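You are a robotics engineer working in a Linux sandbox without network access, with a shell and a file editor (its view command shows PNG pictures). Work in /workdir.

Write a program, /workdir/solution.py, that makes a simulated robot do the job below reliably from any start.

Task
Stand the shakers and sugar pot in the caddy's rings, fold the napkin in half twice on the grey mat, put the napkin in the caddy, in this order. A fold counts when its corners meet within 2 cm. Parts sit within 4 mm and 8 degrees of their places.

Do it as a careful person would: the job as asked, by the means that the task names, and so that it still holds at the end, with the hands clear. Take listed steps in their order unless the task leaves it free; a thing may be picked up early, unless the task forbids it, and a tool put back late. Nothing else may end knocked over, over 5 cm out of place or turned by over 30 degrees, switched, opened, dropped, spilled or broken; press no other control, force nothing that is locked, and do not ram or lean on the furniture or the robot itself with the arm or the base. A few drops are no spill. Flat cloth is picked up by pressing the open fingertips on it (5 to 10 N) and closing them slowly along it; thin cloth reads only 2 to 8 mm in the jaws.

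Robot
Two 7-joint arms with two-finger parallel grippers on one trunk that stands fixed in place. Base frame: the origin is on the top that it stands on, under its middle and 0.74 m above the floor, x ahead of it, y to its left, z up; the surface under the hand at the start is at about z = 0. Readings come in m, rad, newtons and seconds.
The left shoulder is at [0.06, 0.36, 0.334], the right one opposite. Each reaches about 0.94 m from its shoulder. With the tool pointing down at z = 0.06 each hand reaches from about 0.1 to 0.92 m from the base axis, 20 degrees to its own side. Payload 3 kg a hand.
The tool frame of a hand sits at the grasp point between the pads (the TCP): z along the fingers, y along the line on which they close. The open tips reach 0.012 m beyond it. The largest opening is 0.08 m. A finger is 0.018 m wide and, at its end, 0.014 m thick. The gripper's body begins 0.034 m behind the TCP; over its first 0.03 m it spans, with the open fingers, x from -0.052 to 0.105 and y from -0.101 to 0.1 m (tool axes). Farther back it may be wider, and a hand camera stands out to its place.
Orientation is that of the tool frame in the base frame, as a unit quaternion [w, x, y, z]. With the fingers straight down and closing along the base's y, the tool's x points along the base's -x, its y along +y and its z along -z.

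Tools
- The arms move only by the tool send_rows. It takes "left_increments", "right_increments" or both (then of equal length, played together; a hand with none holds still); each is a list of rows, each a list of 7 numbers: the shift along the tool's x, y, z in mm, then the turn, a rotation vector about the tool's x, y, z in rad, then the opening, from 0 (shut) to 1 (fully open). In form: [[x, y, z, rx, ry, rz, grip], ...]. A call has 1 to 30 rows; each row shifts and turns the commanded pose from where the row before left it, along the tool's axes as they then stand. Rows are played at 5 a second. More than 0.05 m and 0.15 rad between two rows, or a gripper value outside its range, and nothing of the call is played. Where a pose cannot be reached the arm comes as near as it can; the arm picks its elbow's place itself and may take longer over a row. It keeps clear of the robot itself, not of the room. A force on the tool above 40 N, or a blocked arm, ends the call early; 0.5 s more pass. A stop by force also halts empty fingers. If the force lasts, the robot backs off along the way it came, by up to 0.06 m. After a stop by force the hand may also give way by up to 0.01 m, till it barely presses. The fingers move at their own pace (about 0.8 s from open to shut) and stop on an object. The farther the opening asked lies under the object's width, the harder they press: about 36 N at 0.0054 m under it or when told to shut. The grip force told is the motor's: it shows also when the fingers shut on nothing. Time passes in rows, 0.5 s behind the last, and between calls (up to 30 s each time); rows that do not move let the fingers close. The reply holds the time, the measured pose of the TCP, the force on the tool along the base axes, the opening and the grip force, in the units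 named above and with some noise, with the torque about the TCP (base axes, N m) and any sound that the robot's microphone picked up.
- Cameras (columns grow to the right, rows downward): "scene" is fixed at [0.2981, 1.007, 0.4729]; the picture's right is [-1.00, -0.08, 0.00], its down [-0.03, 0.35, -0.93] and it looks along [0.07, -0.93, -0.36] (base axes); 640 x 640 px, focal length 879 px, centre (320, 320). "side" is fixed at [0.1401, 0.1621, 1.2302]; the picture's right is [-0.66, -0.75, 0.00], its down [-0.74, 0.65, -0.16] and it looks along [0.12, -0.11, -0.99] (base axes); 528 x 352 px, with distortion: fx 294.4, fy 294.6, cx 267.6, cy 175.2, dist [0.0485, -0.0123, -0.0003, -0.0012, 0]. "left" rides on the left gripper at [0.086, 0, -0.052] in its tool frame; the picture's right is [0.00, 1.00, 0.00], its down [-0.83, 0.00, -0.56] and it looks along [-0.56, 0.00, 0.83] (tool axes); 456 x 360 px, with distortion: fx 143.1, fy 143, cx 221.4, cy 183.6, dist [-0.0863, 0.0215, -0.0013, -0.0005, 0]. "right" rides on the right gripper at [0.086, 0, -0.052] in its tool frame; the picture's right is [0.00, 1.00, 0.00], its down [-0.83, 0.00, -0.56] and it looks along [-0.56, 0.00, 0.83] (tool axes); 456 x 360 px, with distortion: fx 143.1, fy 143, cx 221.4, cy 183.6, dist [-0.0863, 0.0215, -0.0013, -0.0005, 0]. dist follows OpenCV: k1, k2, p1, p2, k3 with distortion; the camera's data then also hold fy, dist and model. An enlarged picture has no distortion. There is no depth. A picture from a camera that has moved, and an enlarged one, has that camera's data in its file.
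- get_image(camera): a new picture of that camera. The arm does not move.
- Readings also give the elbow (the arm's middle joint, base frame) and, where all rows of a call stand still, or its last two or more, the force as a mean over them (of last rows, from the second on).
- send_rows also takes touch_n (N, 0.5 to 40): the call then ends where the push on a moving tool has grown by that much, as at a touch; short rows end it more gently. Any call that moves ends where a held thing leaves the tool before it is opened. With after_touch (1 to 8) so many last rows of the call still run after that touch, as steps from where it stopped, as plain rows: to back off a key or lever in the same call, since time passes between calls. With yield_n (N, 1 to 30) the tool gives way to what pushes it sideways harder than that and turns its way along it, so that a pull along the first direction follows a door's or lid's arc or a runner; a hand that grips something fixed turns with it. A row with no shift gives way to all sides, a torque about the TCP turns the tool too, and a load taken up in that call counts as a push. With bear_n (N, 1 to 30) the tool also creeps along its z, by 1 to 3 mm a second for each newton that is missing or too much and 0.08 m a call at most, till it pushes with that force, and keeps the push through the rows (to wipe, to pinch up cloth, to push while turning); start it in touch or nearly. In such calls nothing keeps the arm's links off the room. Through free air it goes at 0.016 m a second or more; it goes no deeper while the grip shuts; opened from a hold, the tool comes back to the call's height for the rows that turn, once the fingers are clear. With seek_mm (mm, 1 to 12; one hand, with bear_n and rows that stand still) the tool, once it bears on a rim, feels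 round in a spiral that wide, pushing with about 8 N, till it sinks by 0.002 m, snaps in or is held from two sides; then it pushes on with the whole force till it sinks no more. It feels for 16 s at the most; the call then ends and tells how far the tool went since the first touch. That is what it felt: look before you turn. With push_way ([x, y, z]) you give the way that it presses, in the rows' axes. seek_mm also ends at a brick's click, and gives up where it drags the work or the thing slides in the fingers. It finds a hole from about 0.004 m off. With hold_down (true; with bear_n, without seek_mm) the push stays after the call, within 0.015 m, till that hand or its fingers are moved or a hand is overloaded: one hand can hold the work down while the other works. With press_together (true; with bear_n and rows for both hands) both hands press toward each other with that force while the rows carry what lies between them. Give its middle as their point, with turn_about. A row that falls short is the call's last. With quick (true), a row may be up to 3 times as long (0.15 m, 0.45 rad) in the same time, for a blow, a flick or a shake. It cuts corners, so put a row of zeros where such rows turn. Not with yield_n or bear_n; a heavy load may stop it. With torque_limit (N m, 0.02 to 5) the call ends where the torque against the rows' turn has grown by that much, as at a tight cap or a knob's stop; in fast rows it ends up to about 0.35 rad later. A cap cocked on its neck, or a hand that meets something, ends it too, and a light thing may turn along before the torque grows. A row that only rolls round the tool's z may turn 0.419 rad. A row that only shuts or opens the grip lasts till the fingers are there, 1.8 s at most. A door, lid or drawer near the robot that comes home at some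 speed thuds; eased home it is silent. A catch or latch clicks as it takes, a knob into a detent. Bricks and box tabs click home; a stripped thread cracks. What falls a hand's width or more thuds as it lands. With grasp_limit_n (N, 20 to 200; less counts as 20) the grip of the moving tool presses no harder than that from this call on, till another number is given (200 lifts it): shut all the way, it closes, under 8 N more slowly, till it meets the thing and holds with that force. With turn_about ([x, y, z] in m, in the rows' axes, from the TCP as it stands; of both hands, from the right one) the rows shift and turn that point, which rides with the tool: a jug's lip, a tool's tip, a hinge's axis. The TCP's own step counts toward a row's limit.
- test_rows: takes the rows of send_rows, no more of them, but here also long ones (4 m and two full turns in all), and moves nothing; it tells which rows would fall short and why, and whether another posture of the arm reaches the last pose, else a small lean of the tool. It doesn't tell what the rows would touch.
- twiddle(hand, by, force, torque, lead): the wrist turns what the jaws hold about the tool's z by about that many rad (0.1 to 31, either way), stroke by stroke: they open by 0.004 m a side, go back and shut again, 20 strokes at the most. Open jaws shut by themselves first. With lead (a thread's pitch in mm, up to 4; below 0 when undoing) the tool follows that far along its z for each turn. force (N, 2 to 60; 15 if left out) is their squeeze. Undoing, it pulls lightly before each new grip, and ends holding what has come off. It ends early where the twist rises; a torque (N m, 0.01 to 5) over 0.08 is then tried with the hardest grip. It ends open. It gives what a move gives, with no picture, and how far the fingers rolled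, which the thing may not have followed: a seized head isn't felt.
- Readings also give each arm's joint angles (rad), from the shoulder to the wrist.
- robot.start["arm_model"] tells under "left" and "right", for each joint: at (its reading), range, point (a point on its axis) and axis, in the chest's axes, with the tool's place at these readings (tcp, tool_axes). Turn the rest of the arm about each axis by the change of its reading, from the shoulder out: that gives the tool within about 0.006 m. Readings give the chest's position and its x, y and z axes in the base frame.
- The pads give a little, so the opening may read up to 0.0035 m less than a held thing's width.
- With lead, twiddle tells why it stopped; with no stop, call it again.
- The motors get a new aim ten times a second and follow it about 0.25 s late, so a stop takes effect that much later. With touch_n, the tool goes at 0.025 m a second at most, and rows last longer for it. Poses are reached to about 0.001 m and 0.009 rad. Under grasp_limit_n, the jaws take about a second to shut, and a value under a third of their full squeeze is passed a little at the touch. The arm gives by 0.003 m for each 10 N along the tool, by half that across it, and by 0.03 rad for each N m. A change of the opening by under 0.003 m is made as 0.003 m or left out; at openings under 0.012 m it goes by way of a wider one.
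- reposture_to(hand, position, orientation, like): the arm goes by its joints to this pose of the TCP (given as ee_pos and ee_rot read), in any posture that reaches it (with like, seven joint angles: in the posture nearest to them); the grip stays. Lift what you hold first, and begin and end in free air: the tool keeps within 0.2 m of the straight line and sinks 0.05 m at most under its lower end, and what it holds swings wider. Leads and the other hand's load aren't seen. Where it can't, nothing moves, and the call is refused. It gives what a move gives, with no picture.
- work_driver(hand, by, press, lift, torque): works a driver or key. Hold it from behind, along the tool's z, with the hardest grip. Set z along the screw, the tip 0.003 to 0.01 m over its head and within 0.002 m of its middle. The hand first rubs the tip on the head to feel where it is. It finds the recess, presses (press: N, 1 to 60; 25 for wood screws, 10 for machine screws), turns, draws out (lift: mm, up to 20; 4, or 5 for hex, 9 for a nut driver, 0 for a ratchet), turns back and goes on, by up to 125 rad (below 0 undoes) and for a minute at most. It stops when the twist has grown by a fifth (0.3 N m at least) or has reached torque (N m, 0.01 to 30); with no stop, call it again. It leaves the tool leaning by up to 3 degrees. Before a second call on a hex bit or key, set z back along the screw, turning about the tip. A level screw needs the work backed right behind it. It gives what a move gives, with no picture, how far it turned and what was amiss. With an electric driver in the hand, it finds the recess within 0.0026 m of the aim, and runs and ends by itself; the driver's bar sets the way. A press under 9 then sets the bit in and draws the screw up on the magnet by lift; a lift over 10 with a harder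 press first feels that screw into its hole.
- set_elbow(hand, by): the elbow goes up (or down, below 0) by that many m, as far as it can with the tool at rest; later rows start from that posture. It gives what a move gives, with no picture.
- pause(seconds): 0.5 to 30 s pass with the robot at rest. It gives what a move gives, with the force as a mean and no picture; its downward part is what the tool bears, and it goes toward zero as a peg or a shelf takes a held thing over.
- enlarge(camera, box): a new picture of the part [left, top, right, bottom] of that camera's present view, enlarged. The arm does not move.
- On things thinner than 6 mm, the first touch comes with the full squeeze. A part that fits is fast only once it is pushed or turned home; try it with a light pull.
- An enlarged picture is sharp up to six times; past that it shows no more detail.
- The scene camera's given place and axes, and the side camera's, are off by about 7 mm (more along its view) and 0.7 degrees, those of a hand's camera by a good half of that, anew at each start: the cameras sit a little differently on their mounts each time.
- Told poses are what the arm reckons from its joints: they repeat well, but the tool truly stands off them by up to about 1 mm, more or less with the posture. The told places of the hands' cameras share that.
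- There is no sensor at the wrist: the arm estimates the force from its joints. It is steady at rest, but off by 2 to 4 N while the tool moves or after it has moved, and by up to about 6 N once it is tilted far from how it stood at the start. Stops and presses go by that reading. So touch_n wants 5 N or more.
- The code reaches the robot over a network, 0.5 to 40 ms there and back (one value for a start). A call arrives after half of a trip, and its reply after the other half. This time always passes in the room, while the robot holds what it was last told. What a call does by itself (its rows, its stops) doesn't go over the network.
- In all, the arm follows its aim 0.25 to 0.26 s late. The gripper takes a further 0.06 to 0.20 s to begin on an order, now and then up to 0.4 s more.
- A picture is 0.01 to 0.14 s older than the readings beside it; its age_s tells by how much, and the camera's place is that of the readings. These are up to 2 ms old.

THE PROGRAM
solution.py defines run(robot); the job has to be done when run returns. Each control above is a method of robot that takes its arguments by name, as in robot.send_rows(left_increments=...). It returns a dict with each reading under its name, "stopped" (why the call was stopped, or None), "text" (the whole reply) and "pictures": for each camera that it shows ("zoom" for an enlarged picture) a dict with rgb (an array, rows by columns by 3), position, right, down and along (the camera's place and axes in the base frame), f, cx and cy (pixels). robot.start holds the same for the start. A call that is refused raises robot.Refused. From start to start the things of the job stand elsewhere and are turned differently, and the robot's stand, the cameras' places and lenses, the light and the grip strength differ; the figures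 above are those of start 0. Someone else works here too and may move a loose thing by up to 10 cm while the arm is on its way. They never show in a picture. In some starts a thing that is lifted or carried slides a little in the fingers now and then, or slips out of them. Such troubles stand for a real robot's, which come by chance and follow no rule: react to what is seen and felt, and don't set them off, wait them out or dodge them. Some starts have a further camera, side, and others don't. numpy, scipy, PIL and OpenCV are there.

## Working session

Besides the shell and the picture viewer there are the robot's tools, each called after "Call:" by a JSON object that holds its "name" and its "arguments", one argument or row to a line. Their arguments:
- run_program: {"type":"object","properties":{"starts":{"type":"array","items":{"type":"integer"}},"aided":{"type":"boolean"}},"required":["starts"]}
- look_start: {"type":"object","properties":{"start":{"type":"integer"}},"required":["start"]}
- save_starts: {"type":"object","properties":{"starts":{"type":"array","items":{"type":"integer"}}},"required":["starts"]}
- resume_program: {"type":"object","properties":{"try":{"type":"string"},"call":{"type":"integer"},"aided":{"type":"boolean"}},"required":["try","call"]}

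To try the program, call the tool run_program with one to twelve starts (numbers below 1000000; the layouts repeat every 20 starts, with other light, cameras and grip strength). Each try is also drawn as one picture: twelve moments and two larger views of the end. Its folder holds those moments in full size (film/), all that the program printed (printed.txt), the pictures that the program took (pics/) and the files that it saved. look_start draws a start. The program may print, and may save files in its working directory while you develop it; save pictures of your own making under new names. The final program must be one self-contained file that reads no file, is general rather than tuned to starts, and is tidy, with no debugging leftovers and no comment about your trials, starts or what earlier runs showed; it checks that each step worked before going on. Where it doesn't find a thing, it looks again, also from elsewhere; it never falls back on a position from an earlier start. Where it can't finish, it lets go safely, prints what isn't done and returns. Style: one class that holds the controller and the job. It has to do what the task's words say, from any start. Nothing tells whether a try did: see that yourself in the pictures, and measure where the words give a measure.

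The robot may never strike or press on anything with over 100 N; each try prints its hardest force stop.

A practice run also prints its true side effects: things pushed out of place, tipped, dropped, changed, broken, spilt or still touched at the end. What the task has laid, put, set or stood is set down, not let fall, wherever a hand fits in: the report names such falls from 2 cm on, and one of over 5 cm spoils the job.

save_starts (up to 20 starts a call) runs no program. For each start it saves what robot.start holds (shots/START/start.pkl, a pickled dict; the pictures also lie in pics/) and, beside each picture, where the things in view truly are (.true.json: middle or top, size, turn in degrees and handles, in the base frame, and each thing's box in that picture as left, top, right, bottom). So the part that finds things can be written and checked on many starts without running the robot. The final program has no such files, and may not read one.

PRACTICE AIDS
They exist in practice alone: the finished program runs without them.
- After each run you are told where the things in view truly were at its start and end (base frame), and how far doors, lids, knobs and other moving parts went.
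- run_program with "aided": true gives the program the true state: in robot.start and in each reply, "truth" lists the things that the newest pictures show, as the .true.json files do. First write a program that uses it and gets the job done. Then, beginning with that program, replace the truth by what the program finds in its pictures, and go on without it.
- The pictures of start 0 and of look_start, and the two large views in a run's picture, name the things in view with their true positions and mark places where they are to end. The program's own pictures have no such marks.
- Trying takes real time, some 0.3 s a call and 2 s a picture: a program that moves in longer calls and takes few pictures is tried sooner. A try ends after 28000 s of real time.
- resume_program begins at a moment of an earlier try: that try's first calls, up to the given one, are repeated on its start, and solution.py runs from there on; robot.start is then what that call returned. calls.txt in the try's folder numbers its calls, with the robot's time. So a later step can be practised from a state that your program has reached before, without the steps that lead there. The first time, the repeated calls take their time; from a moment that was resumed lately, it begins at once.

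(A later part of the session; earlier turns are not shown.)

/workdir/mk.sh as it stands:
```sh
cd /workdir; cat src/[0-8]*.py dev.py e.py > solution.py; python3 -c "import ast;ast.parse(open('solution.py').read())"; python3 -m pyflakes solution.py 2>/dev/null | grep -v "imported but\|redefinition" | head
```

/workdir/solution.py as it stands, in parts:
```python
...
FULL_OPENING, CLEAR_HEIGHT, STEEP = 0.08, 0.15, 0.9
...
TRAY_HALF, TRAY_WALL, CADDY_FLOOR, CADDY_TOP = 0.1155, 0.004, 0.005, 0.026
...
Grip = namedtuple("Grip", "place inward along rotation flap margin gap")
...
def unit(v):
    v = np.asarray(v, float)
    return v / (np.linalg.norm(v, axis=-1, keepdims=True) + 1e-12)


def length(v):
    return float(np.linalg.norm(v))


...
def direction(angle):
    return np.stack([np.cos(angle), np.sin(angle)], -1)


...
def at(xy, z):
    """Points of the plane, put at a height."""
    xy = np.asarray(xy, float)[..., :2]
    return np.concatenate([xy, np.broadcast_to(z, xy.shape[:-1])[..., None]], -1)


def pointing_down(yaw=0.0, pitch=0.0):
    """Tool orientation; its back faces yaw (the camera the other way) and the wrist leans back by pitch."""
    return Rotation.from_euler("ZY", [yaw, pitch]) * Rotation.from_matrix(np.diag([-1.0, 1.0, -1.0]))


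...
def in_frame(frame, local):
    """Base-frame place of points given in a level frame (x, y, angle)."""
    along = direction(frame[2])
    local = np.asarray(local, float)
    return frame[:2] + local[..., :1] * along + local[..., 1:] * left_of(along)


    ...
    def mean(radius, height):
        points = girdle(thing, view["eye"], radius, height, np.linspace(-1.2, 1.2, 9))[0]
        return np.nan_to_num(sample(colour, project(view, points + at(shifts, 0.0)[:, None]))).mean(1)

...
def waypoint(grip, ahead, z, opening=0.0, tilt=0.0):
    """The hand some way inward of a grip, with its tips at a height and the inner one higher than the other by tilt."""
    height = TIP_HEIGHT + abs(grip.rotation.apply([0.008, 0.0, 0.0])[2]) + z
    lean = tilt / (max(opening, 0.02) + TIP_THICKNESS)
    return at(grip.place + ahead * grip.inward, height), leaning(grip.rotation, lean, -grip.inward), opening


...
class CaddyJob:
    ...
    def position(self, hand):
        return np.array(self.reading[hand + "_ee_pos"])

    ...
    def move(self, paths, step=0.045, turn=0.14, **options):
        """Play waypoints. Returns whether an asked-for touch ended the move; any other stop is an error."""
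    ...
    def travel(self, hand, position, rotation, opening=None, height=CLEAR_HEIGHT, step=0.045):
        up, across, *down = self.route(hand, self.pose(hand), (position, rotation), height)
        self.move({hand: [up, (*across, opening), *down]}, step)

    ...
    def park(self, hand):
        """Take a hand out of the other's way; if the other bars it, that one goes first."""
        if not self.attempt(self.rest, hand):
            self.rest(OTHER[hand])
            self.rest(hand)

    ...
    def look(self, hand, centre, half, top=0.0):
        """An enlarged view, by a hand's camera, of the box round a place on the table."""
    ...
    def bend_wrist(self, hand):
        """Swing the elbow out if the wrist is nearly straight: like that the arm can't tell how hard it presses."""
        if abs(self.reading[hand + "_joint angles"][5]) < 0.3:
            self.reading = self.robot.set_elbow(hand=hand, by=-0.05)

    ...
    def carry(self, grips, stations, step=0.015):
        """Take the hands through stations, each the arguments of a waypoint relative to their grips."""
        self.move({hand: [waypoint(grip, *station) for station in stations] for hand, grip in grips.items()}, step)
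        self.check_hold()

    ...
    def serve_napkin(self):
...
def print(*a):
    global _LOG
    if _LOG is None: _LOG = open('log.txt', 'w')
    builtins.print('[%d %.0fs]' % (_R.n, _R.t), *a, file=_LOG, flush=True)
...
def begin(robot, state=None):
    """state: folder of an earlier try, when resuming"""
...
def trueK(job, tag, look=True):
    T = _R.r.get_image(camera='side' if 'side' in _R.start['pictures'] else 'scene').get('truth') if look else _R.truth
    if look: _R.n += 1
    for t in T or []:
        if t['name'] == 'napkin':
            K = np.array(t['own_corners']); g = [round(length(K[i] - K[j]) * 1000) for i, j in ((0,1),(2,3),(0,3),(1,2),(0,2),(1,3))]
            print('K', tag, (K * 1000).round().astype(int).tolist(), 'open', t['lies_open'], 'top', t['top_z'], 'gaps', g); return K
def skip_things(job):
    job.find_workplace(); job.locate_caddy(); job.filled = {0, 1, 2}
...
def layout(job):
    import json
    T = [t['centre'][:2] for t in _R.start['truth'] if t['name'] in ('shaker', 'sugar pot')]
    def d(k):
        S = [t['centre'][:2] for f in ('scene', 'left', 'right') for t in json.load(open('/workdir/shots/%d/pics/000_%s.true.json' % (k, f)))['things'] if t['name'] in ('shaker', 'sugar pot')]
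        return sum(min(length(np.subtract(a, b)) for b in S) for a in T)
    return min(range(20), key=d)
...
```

```bash
cd /workdir && cat > e.py <<'EOF'
def views(job, corner, floor, tag):
    d = direction(np.pi / 4)
    job.travel("right", at(corner - 0.014 * d, floor + 0.1), pointing_down(np.pi / 4), FULL_OPENING, height=0.12)
    job.look("right", corner + 0.015 * d, 0.05, 0.02)
    job.move({"right": [(at(corner + 0.086 * d, floor + 0.1),)]})
    job.look("right", corner + 0.015 * d, 0.05, 0.02)
    return trueK(job, tag, False)
def nudge(job, name, start, shift, z, step=0.003):
    shift = np.array(shift, float); floor = CADDY_FLOOR
    start = np.maximum(start, in_frame(job.caddy, (-0.1, -0.092)))
    grip = Grip(start, unit(shift), None, pointing_down(np.pi), 0, 0, 0)
    job.travel("right", *waypoint(grip, 0.0, floor + 0.05), height=0.05 if job.position("right")[2] < 0.09 else 0.12)
    job.bend_wrist("right")
    z += floor
    job.carry({"right": grip}, [(0.0, z + h) for h in (0.04, 0.03, 0.02, 0.012, 0.006, 0.002, 0.0, 0.0, 0.0)], 0.02)
    f = job.reading["right_ft_force"]
    job.carry({"right": grip}, [(length(shift), z)] * 3, step)
    print("nudge", name, (shift * 1000).round(1).tolist(), np.round(f, 1).tolist(), np.round(job.reading["right_ft_force"], 1).tolist())
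    trueK(job, "pressed")
    job.carry({"right": grip}, [(length(shift), z + h) for h in (0.003, 0.01, 0.03, 0.05)], 0.02)
    return trueK(job, "after")[[1, 0, 3, 2], :2]
def act(job, K, name):
    A, B, C, D = K; lo = K.min(0)
    if name == "edge": s = lo + (-0.013, 0.01); s[0] = max(s[0], in_frame(job.caddy, (-0.1, -0.09))[0]); return nudge(job, name, s, (max(0.003, A[0] - 0.011 - s[0]), 0), 0.0003)
    if name == "strip": return nudge(job, name, np.array([D[0] - 0.01, C[1] + 0.018]), (0.01, 0), 0.0003)
    kind, way = name.split(":"); shift = 0.012 * np.array({"+x": (1, 0), "-x": (-1, 0), "+y": (0, 1), "-y": (0, -1)}[way])
    place, z, step = {"deep": ((0.045, 0.045), 0.0, 0.003), "med": ((0.045, 0.045), 0.0027, 0.003), "near": ((0.016, 0.022), 0.001, 0.003),
                      "fast": ((0.045, 0.045), 0.001, 0.012), "slow": ((0.045, 0.045), 0.001, 0.0007), "far": ((0.1, 0.03), 0.001, 0.003)}[kind]
    return nudge(job, name, D + place - shift / 2 * (kind != "near"), shift, z, step)
PLANS = (["edge", "deep:+x", "med:-x", "near:+y", "near:-y", "slow:+x", "fast:-x"],
         ["strip", "near:+x", "med:-x", "deep:+y", "deep:-y", "far:+x", "near:-x"],
         ["deep:+x", "med:-x", "edge", "near:+x", "near:-x", "fast:+x", "slow:-x"])
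class Job2(CaddyJob):
    def put_in_caddy(self, corners):
        super().put_in_caddy(corners)
        self.park("left")
        K = trueK(self, "x"); corner = K.mean(0)[:2]
        K = views(self, corner, CADDY_FLOOR, "tray0")[[1, 0, 3, 2], :2]
        if self.turns or np.ptp(K, axis=0).max() > 0.05: raise KeyError
        for i, name in enumerate(PLANS[layout(self) % 3]):
            K = act(self, K, name)
            if i in (0, 3, 6): views(self, corner, CADDY_FLOOR, "tray%d" % (i + 1))
        raise KeyError
CaddyJob = Job2
@guarded
def run(robot):
    job = begin(robot); print('VAR', layout(job) % 3)
    skip_things(job); job.serve_napkin()
EOF
sh mk.sh && python3 -c "import ast;ast.parse(open('solution.py').read())" && echo ok
```

```text
ok
```

Call:
{"name": "run_program", "arguments": {
  "starts": [52,53,54,55,56,57,58,59,60,61,62,63],
  "aided": true
}}

```text
start 52: the program ran to its end; ended at 336 s after 174 calls; force stops 0; side effects: none; picture: runs/147_start52/film.png
truly, at the start (base frame, m): shaker middle [0.131, 0.253, 0.037], turned 100.0 degrees; shaker middle [0.294, 0.264, 0.037], turned 99.0 degrees; sugar pot middle [0.385, 0.342, 0.037], turned 108.0 degrees; napkin middle [0.276, 0.108, 0.014], its own corners [[0.219, 0.187, 0.001], [0.19, 0.031, 0.001], [0.351, 0.022, 0.001], [0.353, 0.205, 0.001]], 30% lying open; grey mat top [0.4, -0.285, 0.0], turned 90.0 degrees; caddy top [0.575, 0.125, 0.005], turned 90.0 degrees; caddy middle [0.544, 0.125, 0.013], turned 90.0 degrees
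truly, at the end (base frame, m): shaker middle [0.131, 0.253, 0.037], turned 100.0 degrees; shaker middle [0.294, 0.264, 0.037], turned 99.0 degrees; sugar pot middle [0.385, 0.342, 0.037], turned 108.0 degrees; napkin middle [0.577, 0.117, 0.011], its own corners [[0.507, 0.034, 0.006], [0.523, 0.026, 0.006], [0.515, 0.022, 0.015], [0.508, 0.024, 0.007]], 24% lying open; grey mat top [0.4, -0.285, 0.0], turned 90.0 degrees; caddy top [0.575, 0.125, 0.005], turned 90.0 degrees; caddy middle [0.544, 0.125, 0.013], turned 90.0 degrees
EXC KeyError

start 53: the program ran to its end; ended at 353 s after 181 calls; force stops 0; side effects: none; picture: runs/147_start53/film.png
truly, at the start (base frame, m): shaker middle [0.132, 0.218, 0.037], turned 95.0 degrees; shaker middle [0.311, 0.205, 0.037], turned 75.0 degrees; sugar pot middle [0.24, 0.234, 0.037], turned 127.0 degrees; napkin middle [0.226, 0.058, 0.014], its own corners [[0.169, 0.137, 0.001], [0.14, -0.019, 0.001], [0.301, -0.028, 0.001], [0.303, 0.155, 0.001]], 30% lying open; caddy top [0.525, 0.075, 0.005], turned 90.0 degrees; caddy middle [0.494, 0.075, 0.013], turned 90.0 degrees
truly, at the end (base frame, m): shaker middle [0.132, 0.218, 0.037], turned 95.0 degrees; shaker middle [0.311, 0.205, 0.037], turned 75.0 degrees; sugar pot middle [0.24, 0.234, 0.037], turned 127.0 degrees; napkin middle [0.526, 0.063, 0.01], its own corners [[0.446, -0.027, 0.006], [0.474, -0.036, 0.006], [0.459, -0.033, 0.016], [0.459, -0.026, 0.007]], 27% lying open; grey mat top [0.35, -0.335, 0.0], turned 90.0 degrees; caddy top [0.525, 0.075, 0.005], turned 90.0 degrees; caddy middle [0.494, 0.075, 0.013], turned 90.0 degrees
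EXC KeyError

start 54: the program ran to its end; ended at 355 s after 181 calls; force stops 0; side effects: none; picture: runs/147_start54/film.png
truly, at the start (base frame, m): shaker middle [0.303, 0.297, 0.037], turned 129.0 degrees; shaker middle [0.454, 0.289, 0.037], turned 73.0 degrees; sugar pot middle [0.379, 0.351, 0.037], turned 103.0 degrees; napkin middle [0.276, 0.108, 0.014], its own corners [[0.219, 0.187, 0.001], [0.19, 0.031, 0.001], [0.351, 0.022, 0.001], [0.353, 0.205, 0.001]], 30% lying open; grey mat top [0.4, -0.285, 0.0], turned 90.0 degrees; caddy top [0.575, 0.125, 0.005], turned 90.0 degrees; caddy middle [0.544, 0.125, 0.013], turned 90.0 degrees
truly, at the end (base frame, m): shaker middle [0.303, 0.297, 0.037], turned 129.0 degrees; shaker middle [0.454, 0.289, 0.037], turned 73.0 degrees; sugar pot middle [0.379, 0.351, 0.037], turned 103.0 degrees; napkin middle [0.568, 0.12, 0.011], its own corners [[0.493, 0.035, 0.006], [0.514, 0.022, 0.006], [0.487, 0.04, 0.011], [0.485, 0.036, 0.007]], 26% lying open; grey mat top [0.4, -0.285, 0.0], turned 90.0 degrees; caddy top [0.575, 0.125, 0.005], turned 90.0 degrees; caddy middle [0.544, 0.125, 0.013], turned 90.0 degrees
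EXC KeyError

start 55: the program ran to its end; ended at 345 s after 181 calls; force stops 0; side effects: none; picture: runs/147_start55/film.png
truly, at the start (base frame, m): shaker middle [0.272, 0.299, 0.037], turned 95.0 degrees; shaker middle [0.355, 0.269, 0.037], turned 105.0 degrees; sugar pot middle [0.363, 0.353, 0.037], turned 104.0 degrees; napkin middle [0.276, 0.108, 0.014], its own corners [[0.219, 0.187, 0.001], [0.19, 0.031, 0.001], [0.351, 0.022, 0.001], [0.353, 0.205, 0.001]], 30% lying open; grey mat top [0.4, -0.285, 0.0], turned 90.0 degrees; caddy top [0.575, 0.125, 0.005], turned 90.0 degrees; caddy middle [0.544, 0.125, 0.013], turned 90.0 degrees
truly, at the end (base frame, m): shaker middle [0.272, 0.299, 0.037], turned 95.0 degrees; shaker middle [0.355, 0.269, 0.037], turned 105.0 degrees; sugar pot middle [0.363, 0.353, 0.037], turned 104.0 degrees; napkin middle [0.578, 0.12, 0.01], its own corners [[0.517, 0.023, 0.006], [0.528, 0.023, 0.006], [0.52, 0.025, 0.017], [0.515, 0.025, 0.006]], 26% lying open; grey mat top [0.4, -0.285, 0.0], turned 90.0 degrees; caddy top [0.575, 0.125, 0.005], turned 90.0 degrees; caddy middle [0.544, 0.125, 0.013], turned 90.0 degrees
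EXC KeyError

start 56: the program ran to its end; ended at 329 s after 173 calls; force stops 0; side effects: none; picture: runs/147_start56/film.png
truly, at the start (base frame, m): shaker middle [0.283, 0.231, 0.037], turned 97.0 degrees; shaker middle [0.336, 0.282, 0.037], turned 86.0 degrees; sugar pot middle [0.38, 0.358, 0.037], turned 58.0 degrees; napkin middle [0.276, 0.108, 0.014], its own corners [[0.219, 0.187, 0.001], [0.19, 0.031, 0.001], [0.351, 0.022, 0.001], [0.353, 0.205, 0.001]], 30% lying open; grey mat top [0.4, -0.285, 0.0], turned 90.0 degrees; caddy top [0.575, 0.125, 0.005], turned 90.0 degrees; caddy middle [0.544, 0.125, 0.013], turned 90.0 degrees
truly, at the end (base frame, m): shaker middle [0.283, 0.231, 0.037], turned 97.0 degrees; shaker middle [0.336, 0.282, 0.037], turned 86.0 degrees; sugar pot middle [0.38, 0.358, 0.037], turned 58.0 degrees; napkin middle [0.576, 0.12, 0.011], its own corners [[0.511, 0.031, 0.006], [0.52, 0.036, 0.006], [0.51, 0.018, 0.014], [0.505, 0.021, 0.006]], 26% lying open; grey mat top [0.4, -0.285, 0.0], turned 90.0 degrees; caddy top [0.575, 0.125, 0.005], turned 90.0 degrees; caddy middle [0.544, 0.125, 0.013], turned 90.0 degrees
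EXC KeyError

start 57: the program ran to its end; ended at 351 s after 181 calls; force stops 0; side effects: none; picture: runs/147_start57/film.png
truly, at the start (base frame, m): shaker middle [0.285, 0.312, 0.037], turned 127.0 degrees; shaker middle [0.307, 0.252, 0.037], turned 102.0 degrees; sugar pot middle [0.408, 0.34, 0.037], turned 72.0 degrees; napkin middle [0.276, 0.108, 0.014], its own corners [[0.219, 0.187, 0.001], [0.19, 0.031, 0.001], [0.351, 0.022, 0.001], [0.353, 0.205, 0.001]], 30% lying open; grey mat top [0.4, -0.285, 0.0], turned 90.0 degrees; caddy top [0.575, 0.125, 0.005], turned 90.0 degrees; caddy middle [0.544, 0.125, 0.013], turned 90.0 degrees
truly, at the end (base frame, m): shaker middle [0.285, 0.312, 0.037], turned 127.0 degrees; shaker middle [0.307, 0.252, 0.037], turned 102.0 degrees; sugar pot middle [0.408, 0.34, 0.037], turned 72.0 degrees; napkin middle [0.571, 0.127, 0.011], its own corners [[0.489, 0.044, 0.006], [0.508, 0.044, 0.006], [0.494, 0.045, 0.017], [0.479, 0.048, 0.006]], 25% lying open; grey mat top [0.4, -0.285, 0.0], turned 90.0 degrees; caddy top [0.575, 0.125, 0.005], turned 90.0 degrees; caddy middle [0.544, 0.125, 0.013], turned 90.0 degrees
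EXC KeyError

start 58: the program ran to its end; ended at 349 s after 181 calls; force stops 0; side effects: none; picture: runs/147_start58/film.png
truly, at the start (base frame, m): shaker middle [0.084, 0.174, 0.037], turned 84.0 degrees; shaker middle [0.333, 0.239, 0.037], turned 96.0 degrees; sugar pot middle [0.33, 0.323, 0.037], turned 101.0 degrees; napkin middle [0.276, 0.108, 0.014], its own corners [[0.219, 0.187, 0.001], [0.19, 0.031, 0.001], [0.351, 0.022, 0.001], [0.353, 0.205, 0.001]], 30% lying open; grey mat top [0.4, -0.285, 0.0], turned 90.0 degrees; caddy top [0.575, 0.125, 0.005], turned 90.0 degrees; caddy middle [0.544, 0.125, 0.013], turned 90.0 degrees
truly, at the end (base frame, m): shaker middle [0.084, 0.174, 0.037], turned 84.0 degrees; shaker middle [0.333, 0.239, 0.037], turned 96.0 degrees; sugar pot middle [0.33, 0.323, 0.037], turned 101.0 degrees; napkin middle [0.577, 0.118, 0.011], its own corners [[0.515, 0.022, 0.006], [0.528, 0.023, 0.006], [0.505, 0.027, 0.013], [0.502, 0.029, 0.006]], 24% lying open; grey mat top [0.4, -0.285, 0.0], turned 90.0 degrees; caddy top [0.575, 0.125, 0.005], turned 90.0 degrees; caddy middle [0.544, 0.125, 0.013], turned 90.0 degrees
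EXC KeyError

start 59: the program ran to its end; ended at 348 s after 181 calls; force stops 0; side effects: none; picture: runs/147_start59/film.png
truly, at the start (base frame, m): shaker middle [0.257, 0.33, 0.037], turned 62.0 degrees; shaker middle [0.253, 0.26, 0.037], turned 97.0 degrees; sugar pot middle [0.366, 0.325, 0.037], turned 73.0 degrees; napkin middle [0.276, 0.108, 0.014], its own corners [[0.219, 0.187, 0.001], [0.19, 0.031, 0.001], [0.351, 0.022, 0.001], [0.353, 0.205, 0.001]], 30% lying open; grey mat top [0.4, -0.285, 0.0], turned 90.0 degrees; caddy top [0.575, 0.125, 0.005], turned 90.0 degrees; caddy middle [0.544, 0.125, 0.013], turned 90.0 degrees
truly, at the end (base frame, m): shaker middle [0.257, 0.33, 0.037], turned 62.0 degrees; shaker middle [0.253, 0.26, 0.037], turned 97.0 degrees; sugar pot middle [0.366, 0.325, 0.037], turned 73.0 degrees; napkin middle [0.572, 0.122, 0.01], its own corners [[0.486, 0.042, 0.006], [0.503, 0.043, 0.006], [0.498, 0.029, 0.007], [0.499, 0.029, 0.006]], 26% lying open; grey mat top [0.4, -0.285, 0.0], turned 90.0 degrees; caddy top [0.575, 0.125, 0.005], turned 90.0 degrees; caddy middle [0.544, 0.125, 0.013], turned 90.0 degrees
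EXC KeyError

start 60: the program ran to its end; ended at 354 s after 182 calls; force stops 0; side effects: none; picture: runs/147_start60/film.png
truly, at the start (base frame, m): shaker middle [0.137, 0.21, 0.037], turned 102.0 degrees; shaker middle [0.464, 0.287, 0.037], turned 108.0 degrees; sugar pot middle [0.249, 0.315, 0.037], turned 91.0 degrees; napkin middle [0.276, 0.108, 0.014], its own corners [[0.219, 0.187, 0.001], [0.19, 0.031, 0.001], [0.351, 0.022, 0.001], [0.353, 0.205, 0.001]], 30% lying open; grey mat top [0.4, -0.285, 0.0], turned 90.0 degrees; caddy top [0.575, 0.125, 0.005], turned 90.0 degrees; caddy middle [0.544, 0.125, 0.013], turned 90.0 degrees
truly, at the end (base frame, m): shaker middle [0.137, 0.21, 0.037], turned 102.0 degrees; shaker middle [0.464, 0.287, 0.037], turned 108.0 degrees; sugar pot middle [0.249, 0.315, 0.037], turned 91.0 degrees; napkin middle [0.57, 0.122, 0.01], its own corners [[0.487, 0.041, 0.006], [0.502, 0.039, 0.006], [0.489, 0.041, 0.014], [0.485, 0.041, 0.006]], 25% lying open; grey mat top [0.4, -0.285, 0.0], turned 90.0 degrees; caddy top [0.575, 0.125, 0.005], turned 90.0 degrees; caddy middle [0.544, 0.125, 0.013], turned 90.0 degrees
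EXC KeyError

start 61: the program ran to its end; ended at 342 s after 156 calls; force stops 0; side effects: none; picture: runs/147_start61/film.png
truly, at the start (base frame, m): shaker middle [0.232, 0.28, 0.037], turned 112.0 degrees; shaker middle [0.421, 0.312, 0.037], turned 122.0 degrees; sugar pot middle [0.34, 0.346, 0.037], turned 117.0 degrees; napkin middle [0.276, 0.108, 0.014], its own corners [[0.219, 0.187, 0.001], [0.19, 0.031, 0.001], [0.351, 0.022, 0.001], [0.353, 0.205, 0.001]], 30% lying open; grey mat top [0.4, -0.285, 0.0], turned 90.0 degrees; caddy top [0.575, 0.125, 0.005], turned 90.0 degrees; caddy middle [0.544, 0.125, 0.013], turned 90.0 degrees
truly, at the end (base frame, m): shaker middle [0.232, 0.28, 0.037], turned 112.0 degrees; shaker middle [0.421, 0.312, 0.037], turned 122.0 degrees; sugar pot middle [0.34, 0.346, 0.037], turned 117.0 degrees; napkin middle [0.571, 0.117, 0.01], its own corners [[0.5, 0.025, 0.011], [0.505, 0.044, 0.006], [0.518, 0.016, 0.009], [0.501, 0.038, 0.007]], 27% lying open; grey mat top [0.4, -0.285, 0.0], turned 90.0 degrees; caddy top [0.575, 0.125, 0.005], turned 90.0 degrees; caddy middle [0.544, 0.125, 0.013], turned 90.0 degrees
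EXC KeyError

start 62: the program ran to its end; ended at 351 s after 183 calls; force stops 1, the hardest at 40 N; side effects: none; picture: runs/147_start62/film.png
truly, at the start (base frame, m): shaker middle [0.093, 0.122, 0.037], turned 121.0 degrees; shaker middle [0.362, 0.235, 0.037], turned 91.0 degrees; sugar pot middle [0.284, 0.255, 0.037], turned 125.0 degrees; napkin middle [0.276, 0.108, 0.014], its own corners [[0.219, 0.187, 0.001], [0.19, 0.031, 0.001], [0.351, 0.022, 0.001], [0.353, 0.205, 0.001]], 30% lying open; grey mat top [0.4, -0.285, 0.0], turned 90.0 degrees; caddy top [0.575, 0.125, 0.005], turned 90.0 degrees; caddy middle [0.544, 0.125, 0.013], turned 90.0 degrees
truly, at the end (base frame, m): shaker middle [0.093, 0.122, 0.037], turned 121.0 degrees; shaker middle [0.362, 0.235, 0.037], turned 91.0 degrees; sugar pot middle [0.284, 0.255, 0.037], turned 125.0 degrees; napkin middle [0.576, 0.113, 0.009], its own corners [[0.501, 0.032, 0.006], [0.514, 0.032, 0.006], [0.493, 0.03, 0.009], [0.485, 0.027, 0.006]], 27% lying open; grey mat top [0.4, -0.285, 0.0], turned 90.0 degrees; caddy top [0.575, 0.125, 0.005], turned 90.0 degrees; caddy middle [0.544, 0.125, 0.013], turned 90.0 degrees
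EXC KeyError

start 63: the program ran to its end; ended at 356 s after 181 calls; force stops 0; side effects: none; picture: runs/147_start63/film.png
truly, at the start (base frame, m): shaker middle [0.132, 0.166, 0.037], turned 78.0 degrees; shaker middle [0.346, 0.255, 0.037], turned 122.0 degrees; sugar pot middle [0.369, 0.357, 0.037], turned 122.0 degrees; napkin middle [0.276, 0.108, 0.014], its own corners [[0.219, 0.187, 0.001], [0.19, 0.031, 0.001], [0.351, 0.022, 0.001], [0.353, 0.205, 0.001]], 30% lying open; grey mat top [0.4, -0.285, 0.0], turned 90.0 degrees; caddy top [0.575, 0.125, 0.005], turned 90.0 degrees; caddy middle [0.544, 0.125, 0.013], turned 90.0 degrees
truly, at the end (base frame, m): shaker middle [0.132, 0.166, 0.037], turned 78.0 degrees; shaker middle [0.346, 0.255, 0.037], turned 122.0 degrees; sugar pot middle [0.369, 0.357, 0.037], turned 122.0 degrees; napkin middle [0.574, 0.126, 0.011], its own corners [[0.497, 0.035, 0.006], [0.506, 0.047, 0.006], [0.499, 0.041, 0.013], [0.498, 0.034, 0.008]], 25% lying open; grey mat top [0.4, -0.285, 0.0], turned 90.0 degrees; caddy top [0.575, 0.125, 0.005], turned 90.0 degrees; caddy middle [0.544, 0.125, 0.013], turned 90.0 degrees
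EXC KeyError
```

```bash
cd /workdir; cat > s41.py <<'EOF'
import sys,glob,re,ast,numpy as np
f=lambda v:'%3d,%3d'%tuple(np.round(v[:2]))
sp=lambda K,n=3:np.linalg.norm((K[:,None]-K)[...,:n],axis=2).max()
st=lambda K:' '.join('(%s,%2d)'%(f(K[j]-K[0]),K[j,2]-K[0,2]) for j in (1,2,3))+' %2d %2d'%(sp(K),sp(K,2))
R={}
for d in sorted(glob.glob(f'/workdir/runs/{sys.argv[1]}_*')):
    L=open(d+'/log.txt').read().split('\n'); o=[1,0,3,2]; K0=None; n=None; s=d[14:].replace('start',''); mat=None
    for l in L:
        m=re.search(r'K (\w+) (\[\[.*\]\])',l)
        if '] nudge' in l: name=l.split('nudge')[1].split()[0]; n=[ast.literal_eval(x) for x in re.findall(r'\[[^\[\]]*\]',l.split('nudge')[1])]
        if 'Trouble' in l or 'STOP' in l: s+='\n    '+l[:150]+'\n   '
        if not m: continue
        t=m.group(1); K=np.array(ast.literal_eval(m.group(2)),float)[o]
        if t=='seen2' and mat is None: mat=K; s+=' mat '+st(K)
        if t=='tray0': s+=' tray '+st(K)
        if t=='pressed': P=K; continue
        if t=='after': R.setdefault(name,[]).append((d[-2:],n,K-K0,P-K0,K0,K))
        K0=K
    print(s)
for name in sorted(R):
    if name in('edge','strip'):
        for d,n,dK,dP,K0,K in R[name]: print(name,d,f(np.array(n[0])),'F%3.0f'%n[1][2],' '.join('(%s)'%f(v) for v in dK),'|',st(K0),'->',st(K))
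    else:
        u=np.array(R[name][0][1][0])/12
        print('%-8s'%name,'F%3.0f'%np.mean([r[1][1][2] for r in R[name]]),' | '.join(' '.join('%3d'%(v[:2]@u) for v in r[2]) for r in R[name]))
EOF
python3 s41.py 147
```

```text
147_52 mat (-12,  0, 0) (-12, -4, 1) ( -3, -4,15) 17 12 tray (-16,  6, 0) (-11,  3, 1) ( -6,  7,13) 17 17
147_53 mat (-12, -4, 0) ( -5, -2, 1) (  8, -4,16) 25 20 tray (-20, 10,-3) (-11, 13,-1) ( -7, 15,13) 22 22
147_54 mat (-11, -9, 0) (-11,-12, 1) ( -8, -3,12) 16 16 tray (-19, 13, 0) (-22, 16, 1) (-23, 26, 8) 35 34
147_55 mat (-10, -8, 0) (-12, -3, 0) (  2, -4,13) 19 14 tray (-11, -3, 0) (-13,  2, 1) ( -1,  7,14) 19 14
147_56 mat ( -9, -6, 0) (-10, -9, 1) (  7,-10,12) 20 17 tray (-10, -1, 0) (-13, -5, 0) ( -2, -7,13) 17 13
147_57 mat (-10, -5, 0) (-20,  0, 0) (  4, -2,16) 28 24 tray (-13, -1, 0) (-20,  5, 0) (  3,  2,15) 27 23
147_58 mat (-12, -6, 0) (-15,  1, 1) (  3, -3,14) 22 18 tray (-13,  1, 0) (-24, 14, 0) (-16, 17, 7) 27 27
147_59 mat ( -9,-10, 1) ( -6,-13, 0) (  4,-10,12) 17 14 tray (-13,  0, 0) (-10, -3, 0) ( -3,  1,11) 14 13
147_60 mat (-11, -4, 0) (-12, -5, 0) (  0, -3,17) 20 13 tray (-15,  2, 0) (-17,  3, 0) ( -8, 10,17) 21 17
147_61 mat ( -5,-24, 2) ( -3,-10, 3) ( 21,-40,11) 46 45 tray ( -5,-19, 5) ( -4, -6, 1) ( 13,-28, 3) 31 30
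147_62
    [42 75s] STOP [([-1.0, -1.0, 2.0], [0.288, -0.081, 0.013], 0.0431, [0.39, 0.64, 0.58, 2.3, -0.94, 0.42, 1.76])]
   
    [42 75s] Trouble: stopped in row 12 (left hand): the force on the tool passed its limit at 40 N (the readings are from after the stop); the commanded 
    mat ( -6, -9, 1) (-16, -6, 1) (  0, -7, 4) 17 17 tray (-10, -2, 0) (-20, -1, 0) ( -9,  2, 3) 20 20
147_63 mat ( -8, -8, 1) ( -6, -8, 7) (  1, -4, 9) 12 11 tray (-10, -4, 1) (-10, -3, 5) ( -2,  2, 9) 12 10
deep:+x  F  7   0   0   5  13 |   0   0   0  12 |   0   1   1  11 |   1   1   1  10 |   1  -3  -2  11 |   0   0  -1  14 |   1   0   0   8 |   0   0   2  12
deep:+y  F  7   0   0   0   6 |   1   0   0   5 |   1   0   2   4
deep:-y  F  7   0   0   3  13 |   1   3   8  12 |   1   0   6  14
edge 52  18,  0 F  2 (  0,  0) (  1,  1) (  1, -1) (  0, -1) | (-16,  6, 0) (-11,  3, 1) ( -6,  7,13) 17 17 -> (-15,  7, 0) (-10,  2, 1) ( -6,  6,14) 16 16
edge 54  27,  0 F  0 (  1,  1) (  4,  1) (  4, -1) (  5, -1) | (-19, 13, 0) (-23, 16, 1) (-25, 24, 8) 35 34 -> (-16, 13, 0) (-20, 14, 2) (-21, 22, 6) 31 30
edge 55  15,  0 F  3 (  0,  0) (  0,  1) (  4, -1) (  1, -2) | (-11, -3, 0) (-13,  2, 1) ( -1,  7,14) 19 14 -> (-11, -2, 0) ( -9,  1, 1) (  0,  5,13) 18 13
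edge 57  23,  0 F  5 (  1,  0) (  1,  1) (  6, -1) (  7,  1) | (-18, -1, 0) (-28,  6, 0) ( -1,  1,14) 30 28 -> (-18,  0, 0) (-23,  5, 0) (  5,  2,22) 35 28
edge 58  26,  0 F  1 (  1,  0) (  5,  0) (  8, -2) (  4, -3) | (-13,  1, 0) (-24, 14, 0) (-16, 17, 7) 27 27 -> ( -9,  1, 0) (-17, 12, 1) (-13, 14,17) 25 20
edge 60  15,  0 F  3 (  1,  0) (  1,  0) (  2,  1) ( -1, -1) | (-15,  2, 0) (-17,  3, 0) ( -8, 10,17) 21 17 -> (-15,  2, 0) (-16,  4, 1) (-10,  9,15) 20 16
edge 62  23,  0 F -0 ( -1,  0) (  1,  2) (  2, -3) (  1,  4) | (-11, -2, 0) (-21, -1, 0) (-15,  2, 7) 21 21 -> ( -9,  0, 0) (-18, -4, 0) (-13,  6, 6) 18 18
edge 63  12,  0 F  0 (  0,  0) (  0,  1) (  1,  1) (  0,  0) | (-10, -4, 1) (-10, -3, 5) ( -2,  2, 9) 12 10 -> (-10, -3, 1) ( -9, -2, 5) ( -2,  2,10) 13 10
far:+x   F  4   1   1   3  12 |   0   7  12  12 |   0   0  11  13
fast:+x  F  4   0   0   0  12 |   0   0   4  12 |   0  -1   4  11
fast:-x  F  4   0   0   3  12 |   0   0   2  14 |   0   0   1  14 |   1   0   0  14 |   0   0   1  13
med:-x   F  2   0   1  10  14 |   0   1   9  15 |   0   0   1  14 |   0   1   4  13 |   0   5  14  17 |   1   6   9  14 |   0   0   9  12 |   0   1   1  14 |   0   0   0  14 |   0   0   0  13 |   0   0   5  13
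near:+x  F  6   0   1  10  13 |   0  -2  -1  10 |   0   7   9   8 |   0   1  -3   2 |   0   3   3   7 |   1   1   1  10
near:+y  F  6   1   3   4   5 |   0   3   4   7 |   1   2   2   9 |   0   0   1   7 |   1   1   1  12
near:-x  F  5   0   8  11  12 |   0   2   3  14 |   0   8  13  12 |   0   2   3  16 |   0   8  10  13 |   0   4  10  16
near:-y  F  5   0   0   8  13 |   0   1   4  12 |   0   2   5  14 |   0   0   3  13 |   0   9  10  14
slow:+x  F  4   1   1   5  14 |   1   1   3  12 |   0   1   5  11 |   1   1   1  12 |   1   0   4  12
slow:-x  F  4   0   1   5  14 |   0   0   4  17 |   1   0   6  13
strip 53  10,  0 F  7 (  1,  0) (  1,  0) (  3,  0) (  0, -1) | (-20, 10,-3) (-11, 13,-1) ( -7, 15,13) 22 22 -> (-20, 10, 0) ( -9, 13, 2) ( -8, 14, 9) 22 22
strip 56  10,  0 F  4 (  0,  0) (  1,  0) (  3,  1) (  2, -3) | (-10, -1, 0) (-13, -5, 0) ( -2, -7,13) 17 13 -> ( -9, -1, 0) (-10, -4, 1) (  0,-10, 5) 13 12
strip 59  10,  0 F  5 (  1,  0) (  3, -1) (  4, -1) (  6, -1) | (-13,  0, 0) (-10, -3, 0) ( -3,  1,11) 14 13 -> (-11, -1, 0) ( -7, -4, 0) (  2,  0, 5) 13 13
```

```bash
cd /workdir && cat >> s41.py <<'EOF'
if len(sys.argv)>2:
  g=lambda v:'(%3d,%3d,%3d)'%tuple(np.round(v))
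  for name in sys.argv[2:]:
    for d,n,dK,dP,K0,K in R[name]: print(name,d,'pressed',' '.join(map(g,dP)),'after',' '.join(map(g,dK)),'Dz %d'%(K[3,2]-6))
EOF
python3 s41.py 147 edge strip far:+x near:+x near:+y | grep pressed
```

```text
edge 52 pressed (  3,  1,  0) ( 24,  4,  1) ( 16,  2,  6) ( 12,  6, 20) after (  0,  0,  0) (  1,  1,  0) (  1, -1,  0) (  0, -1,  1) Dz 14
edge 54 pressed (  2,  1,  0) ( 23,  1,  1) ( 25,  1,  0) ( 25,  0,  0) after (  1,  1,  0) (  4,  1,  0) (  4, -1,  1) (  5, -1, -2) Dz 6
edge 55 pressed (  0,  0, -1) (  5,  0,  0) ( 16, -1,  0) (  9, -1,  0) after (  0,  0,  0) (  0,  1,  0) (  4, -1,  0) (  1, -2, -1) Dz 13
edge 57 pressed (  1,  0, -1) (  2,  1, -1) ( 22,  0,  0) (  8,  1, 10) after (  1,  0,  0) (  1,  1,  0) (  6, -1,  0) (  7,  1,  8) Dz 22
edge 58 pressed (  6,  1,  0) ( 17,  1,  0) ( 26,  0,  3) ( 20,  2, 23) after (  1,  0,  0) (  5,  0,  0) (  8, -2,  1) (  4, -3, 10) Dz 17
edge 60 pressed (  1,  0, -1) (  2,  0, -1) ( 13,  0,  0) (  8,  0,  1) after (  1,  0,  0) (  1,  0,  0) (  2,  1,  1) ( -1, -1, -2) Dz 15
edge 62 pressed (  0,  0, -1) ( 12, -1,  0) ( 21, -1,  0) ( 14,  2,  3) after ( -1,  0,  0) (  1,  2,  0) (  2, -3,  0) (  1,  4, -1) Dz 6
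edge 63 pressed (  1,  0, -1) ( 10,  0,  0) ( 10,  2, -1) (  4,  0,  0) after (  0,  0,  0) (  0,  1,  0) (  1,  1,  0) (  0,  0,  1) Dz 10
strip 53 pressed (  1,  0, -3) (  2,  0,  0) (  8,  2, -2) (  4,  1,-15) after (  1,  0, -3) (  1,  0,  0) (  3,  0,  0) (  0, -1, -7) Dz 9
strip 56 pressed (  0,  0, -1) (  3,  1,  0) (  9,  1,  0) (  5,  0,-12) after (  0,  0,  0) (  1,  0,  0) (  3,  1,  1) (  2, -3, -8) Dz 5
strip 59 pressed (  1,  0, -1) (  7,  0,  0) (  9,  0,  1) (  9,  1, -9) after (  1,  0,  0) (  3, -1,  0) (  4, -1,  0) (  6, -1, -6) Dz 5
far:+x 53 pressed (  1,  0,  0) (  1, -1,  0) (  4,  0, -1) ( 13, -3,  2) after (  1,  0,  0) (  1, -1,  0) (  3,  0, -1) ( 12, -4,  1) Dz 8
far:+x 56 pressed (  0,  0,  0) (  7, -2,  1) ( 12, -3,  1) ( 13, -2,  1) after (  0,  0,  0) (  7, -2,  0) ( 12, -3,  1) ( 12, -3, -1) Dz 7
far:+x 59 pressed (  0,  0,  0) (  0,  0, -1) ( 11, -4,  0) ( 13, -3,  1) after (  0,  0,  0) (  0,  0, -1) ( 11, -4,  0) ( 13, -5, -1) Dz 12
near:+x 53 pressed (  0,  0,  0) (  1,  0,  0) ( 11,  1, -1) (  9,  1, -8) after (  0,  0,  0) (  1,  0,  0) ( 10, -1,  1) ( 13, -2,  5) Dz 14
near:+x 54 pressed (  0,  0,  0) ( -2,  1,  0) ( -1,  1, -1) (  8,  1, -5) after (  0,  0,  0) ( -2,  1,  0) ( -1,  0, -1) ( 10, -3,  3) Dz 9
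near:+x 56 pressed (  0,  0, -1) (  9,  2,  0) ( 12,  1,  3) ( 10,  1, -4) after (  0,  0,  0) (  7,  0,  1) (  9, -2,  1) (  8, -1,  5) Dz 10
near:+x 57 pressed (  0,  0, -1) (  1,  0,  0) ( -3,  0,  0) (  5,  1,-10) after (  0,  0,  0) (  1,  0,  0) ( -3,  0,  0) (  2, -2, -7) Dz 15
near:+x 59 pressed (  0,  0,  0) (  4, -1,  1) (  6, -1,  4) (  7,  1, -3) after (  0,  0,  0) (  3, -1,  1) (  3, -1,  1) (  7, -2,  2) Dz 7
near:+x 62 pressed (  1,  0, -1) (  3,  1,  0) (  3,  0,  0) ( 12, -1,  1) after (  1,  0,  0) (  1,  0,  0) (  1,  0,  0) ( 10, -6, -4) Dz 2
near:+y 52 pressed (  0,  1,  0) (  1,  5,  0) (  2,  9, -1) ( -1, 10,-13) after (  0,  1,  0) (  0,  3,  0) (  0,  4,  0) ( -2,  5, -4) Dz 10
near:+y 55 pressed (  0,  0, -1) (  0,  4,  2) (  3,  8,  4) (  0, 11, -2) after (  0,  0,  0) (  0,  3,  1) ( -1,  4,  1) ( -2,  7,  1) Dz 13
near:+y 58 pressed (  0,  1,  0) ( -1,  3,  2) (  0,  5,  0) (  0, 10, -7) after (  0,  1,  0) ( -1,  2,  0) (  0,  2,  0) ( -5,  9, -1) Dz 7
near:+y 60 pressed (  0,  0,  0) (  0,  1,  0) ( -1,  3,  2) ( -2, 10,-13) after (  0,  0,  0) (  0,  0,  0) ( -1,  1,  0) ( -1,  7, -1) Dz 13
near:+y 63 pressed (  0,  1, -1) (  0,  1,  0) (  0,  1, -2) (  0, 12, -8) after (  0,  1,  0) (  0,  1,  0) (  0,  1,  0) ( -3, 12,  0) Dz 9
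```

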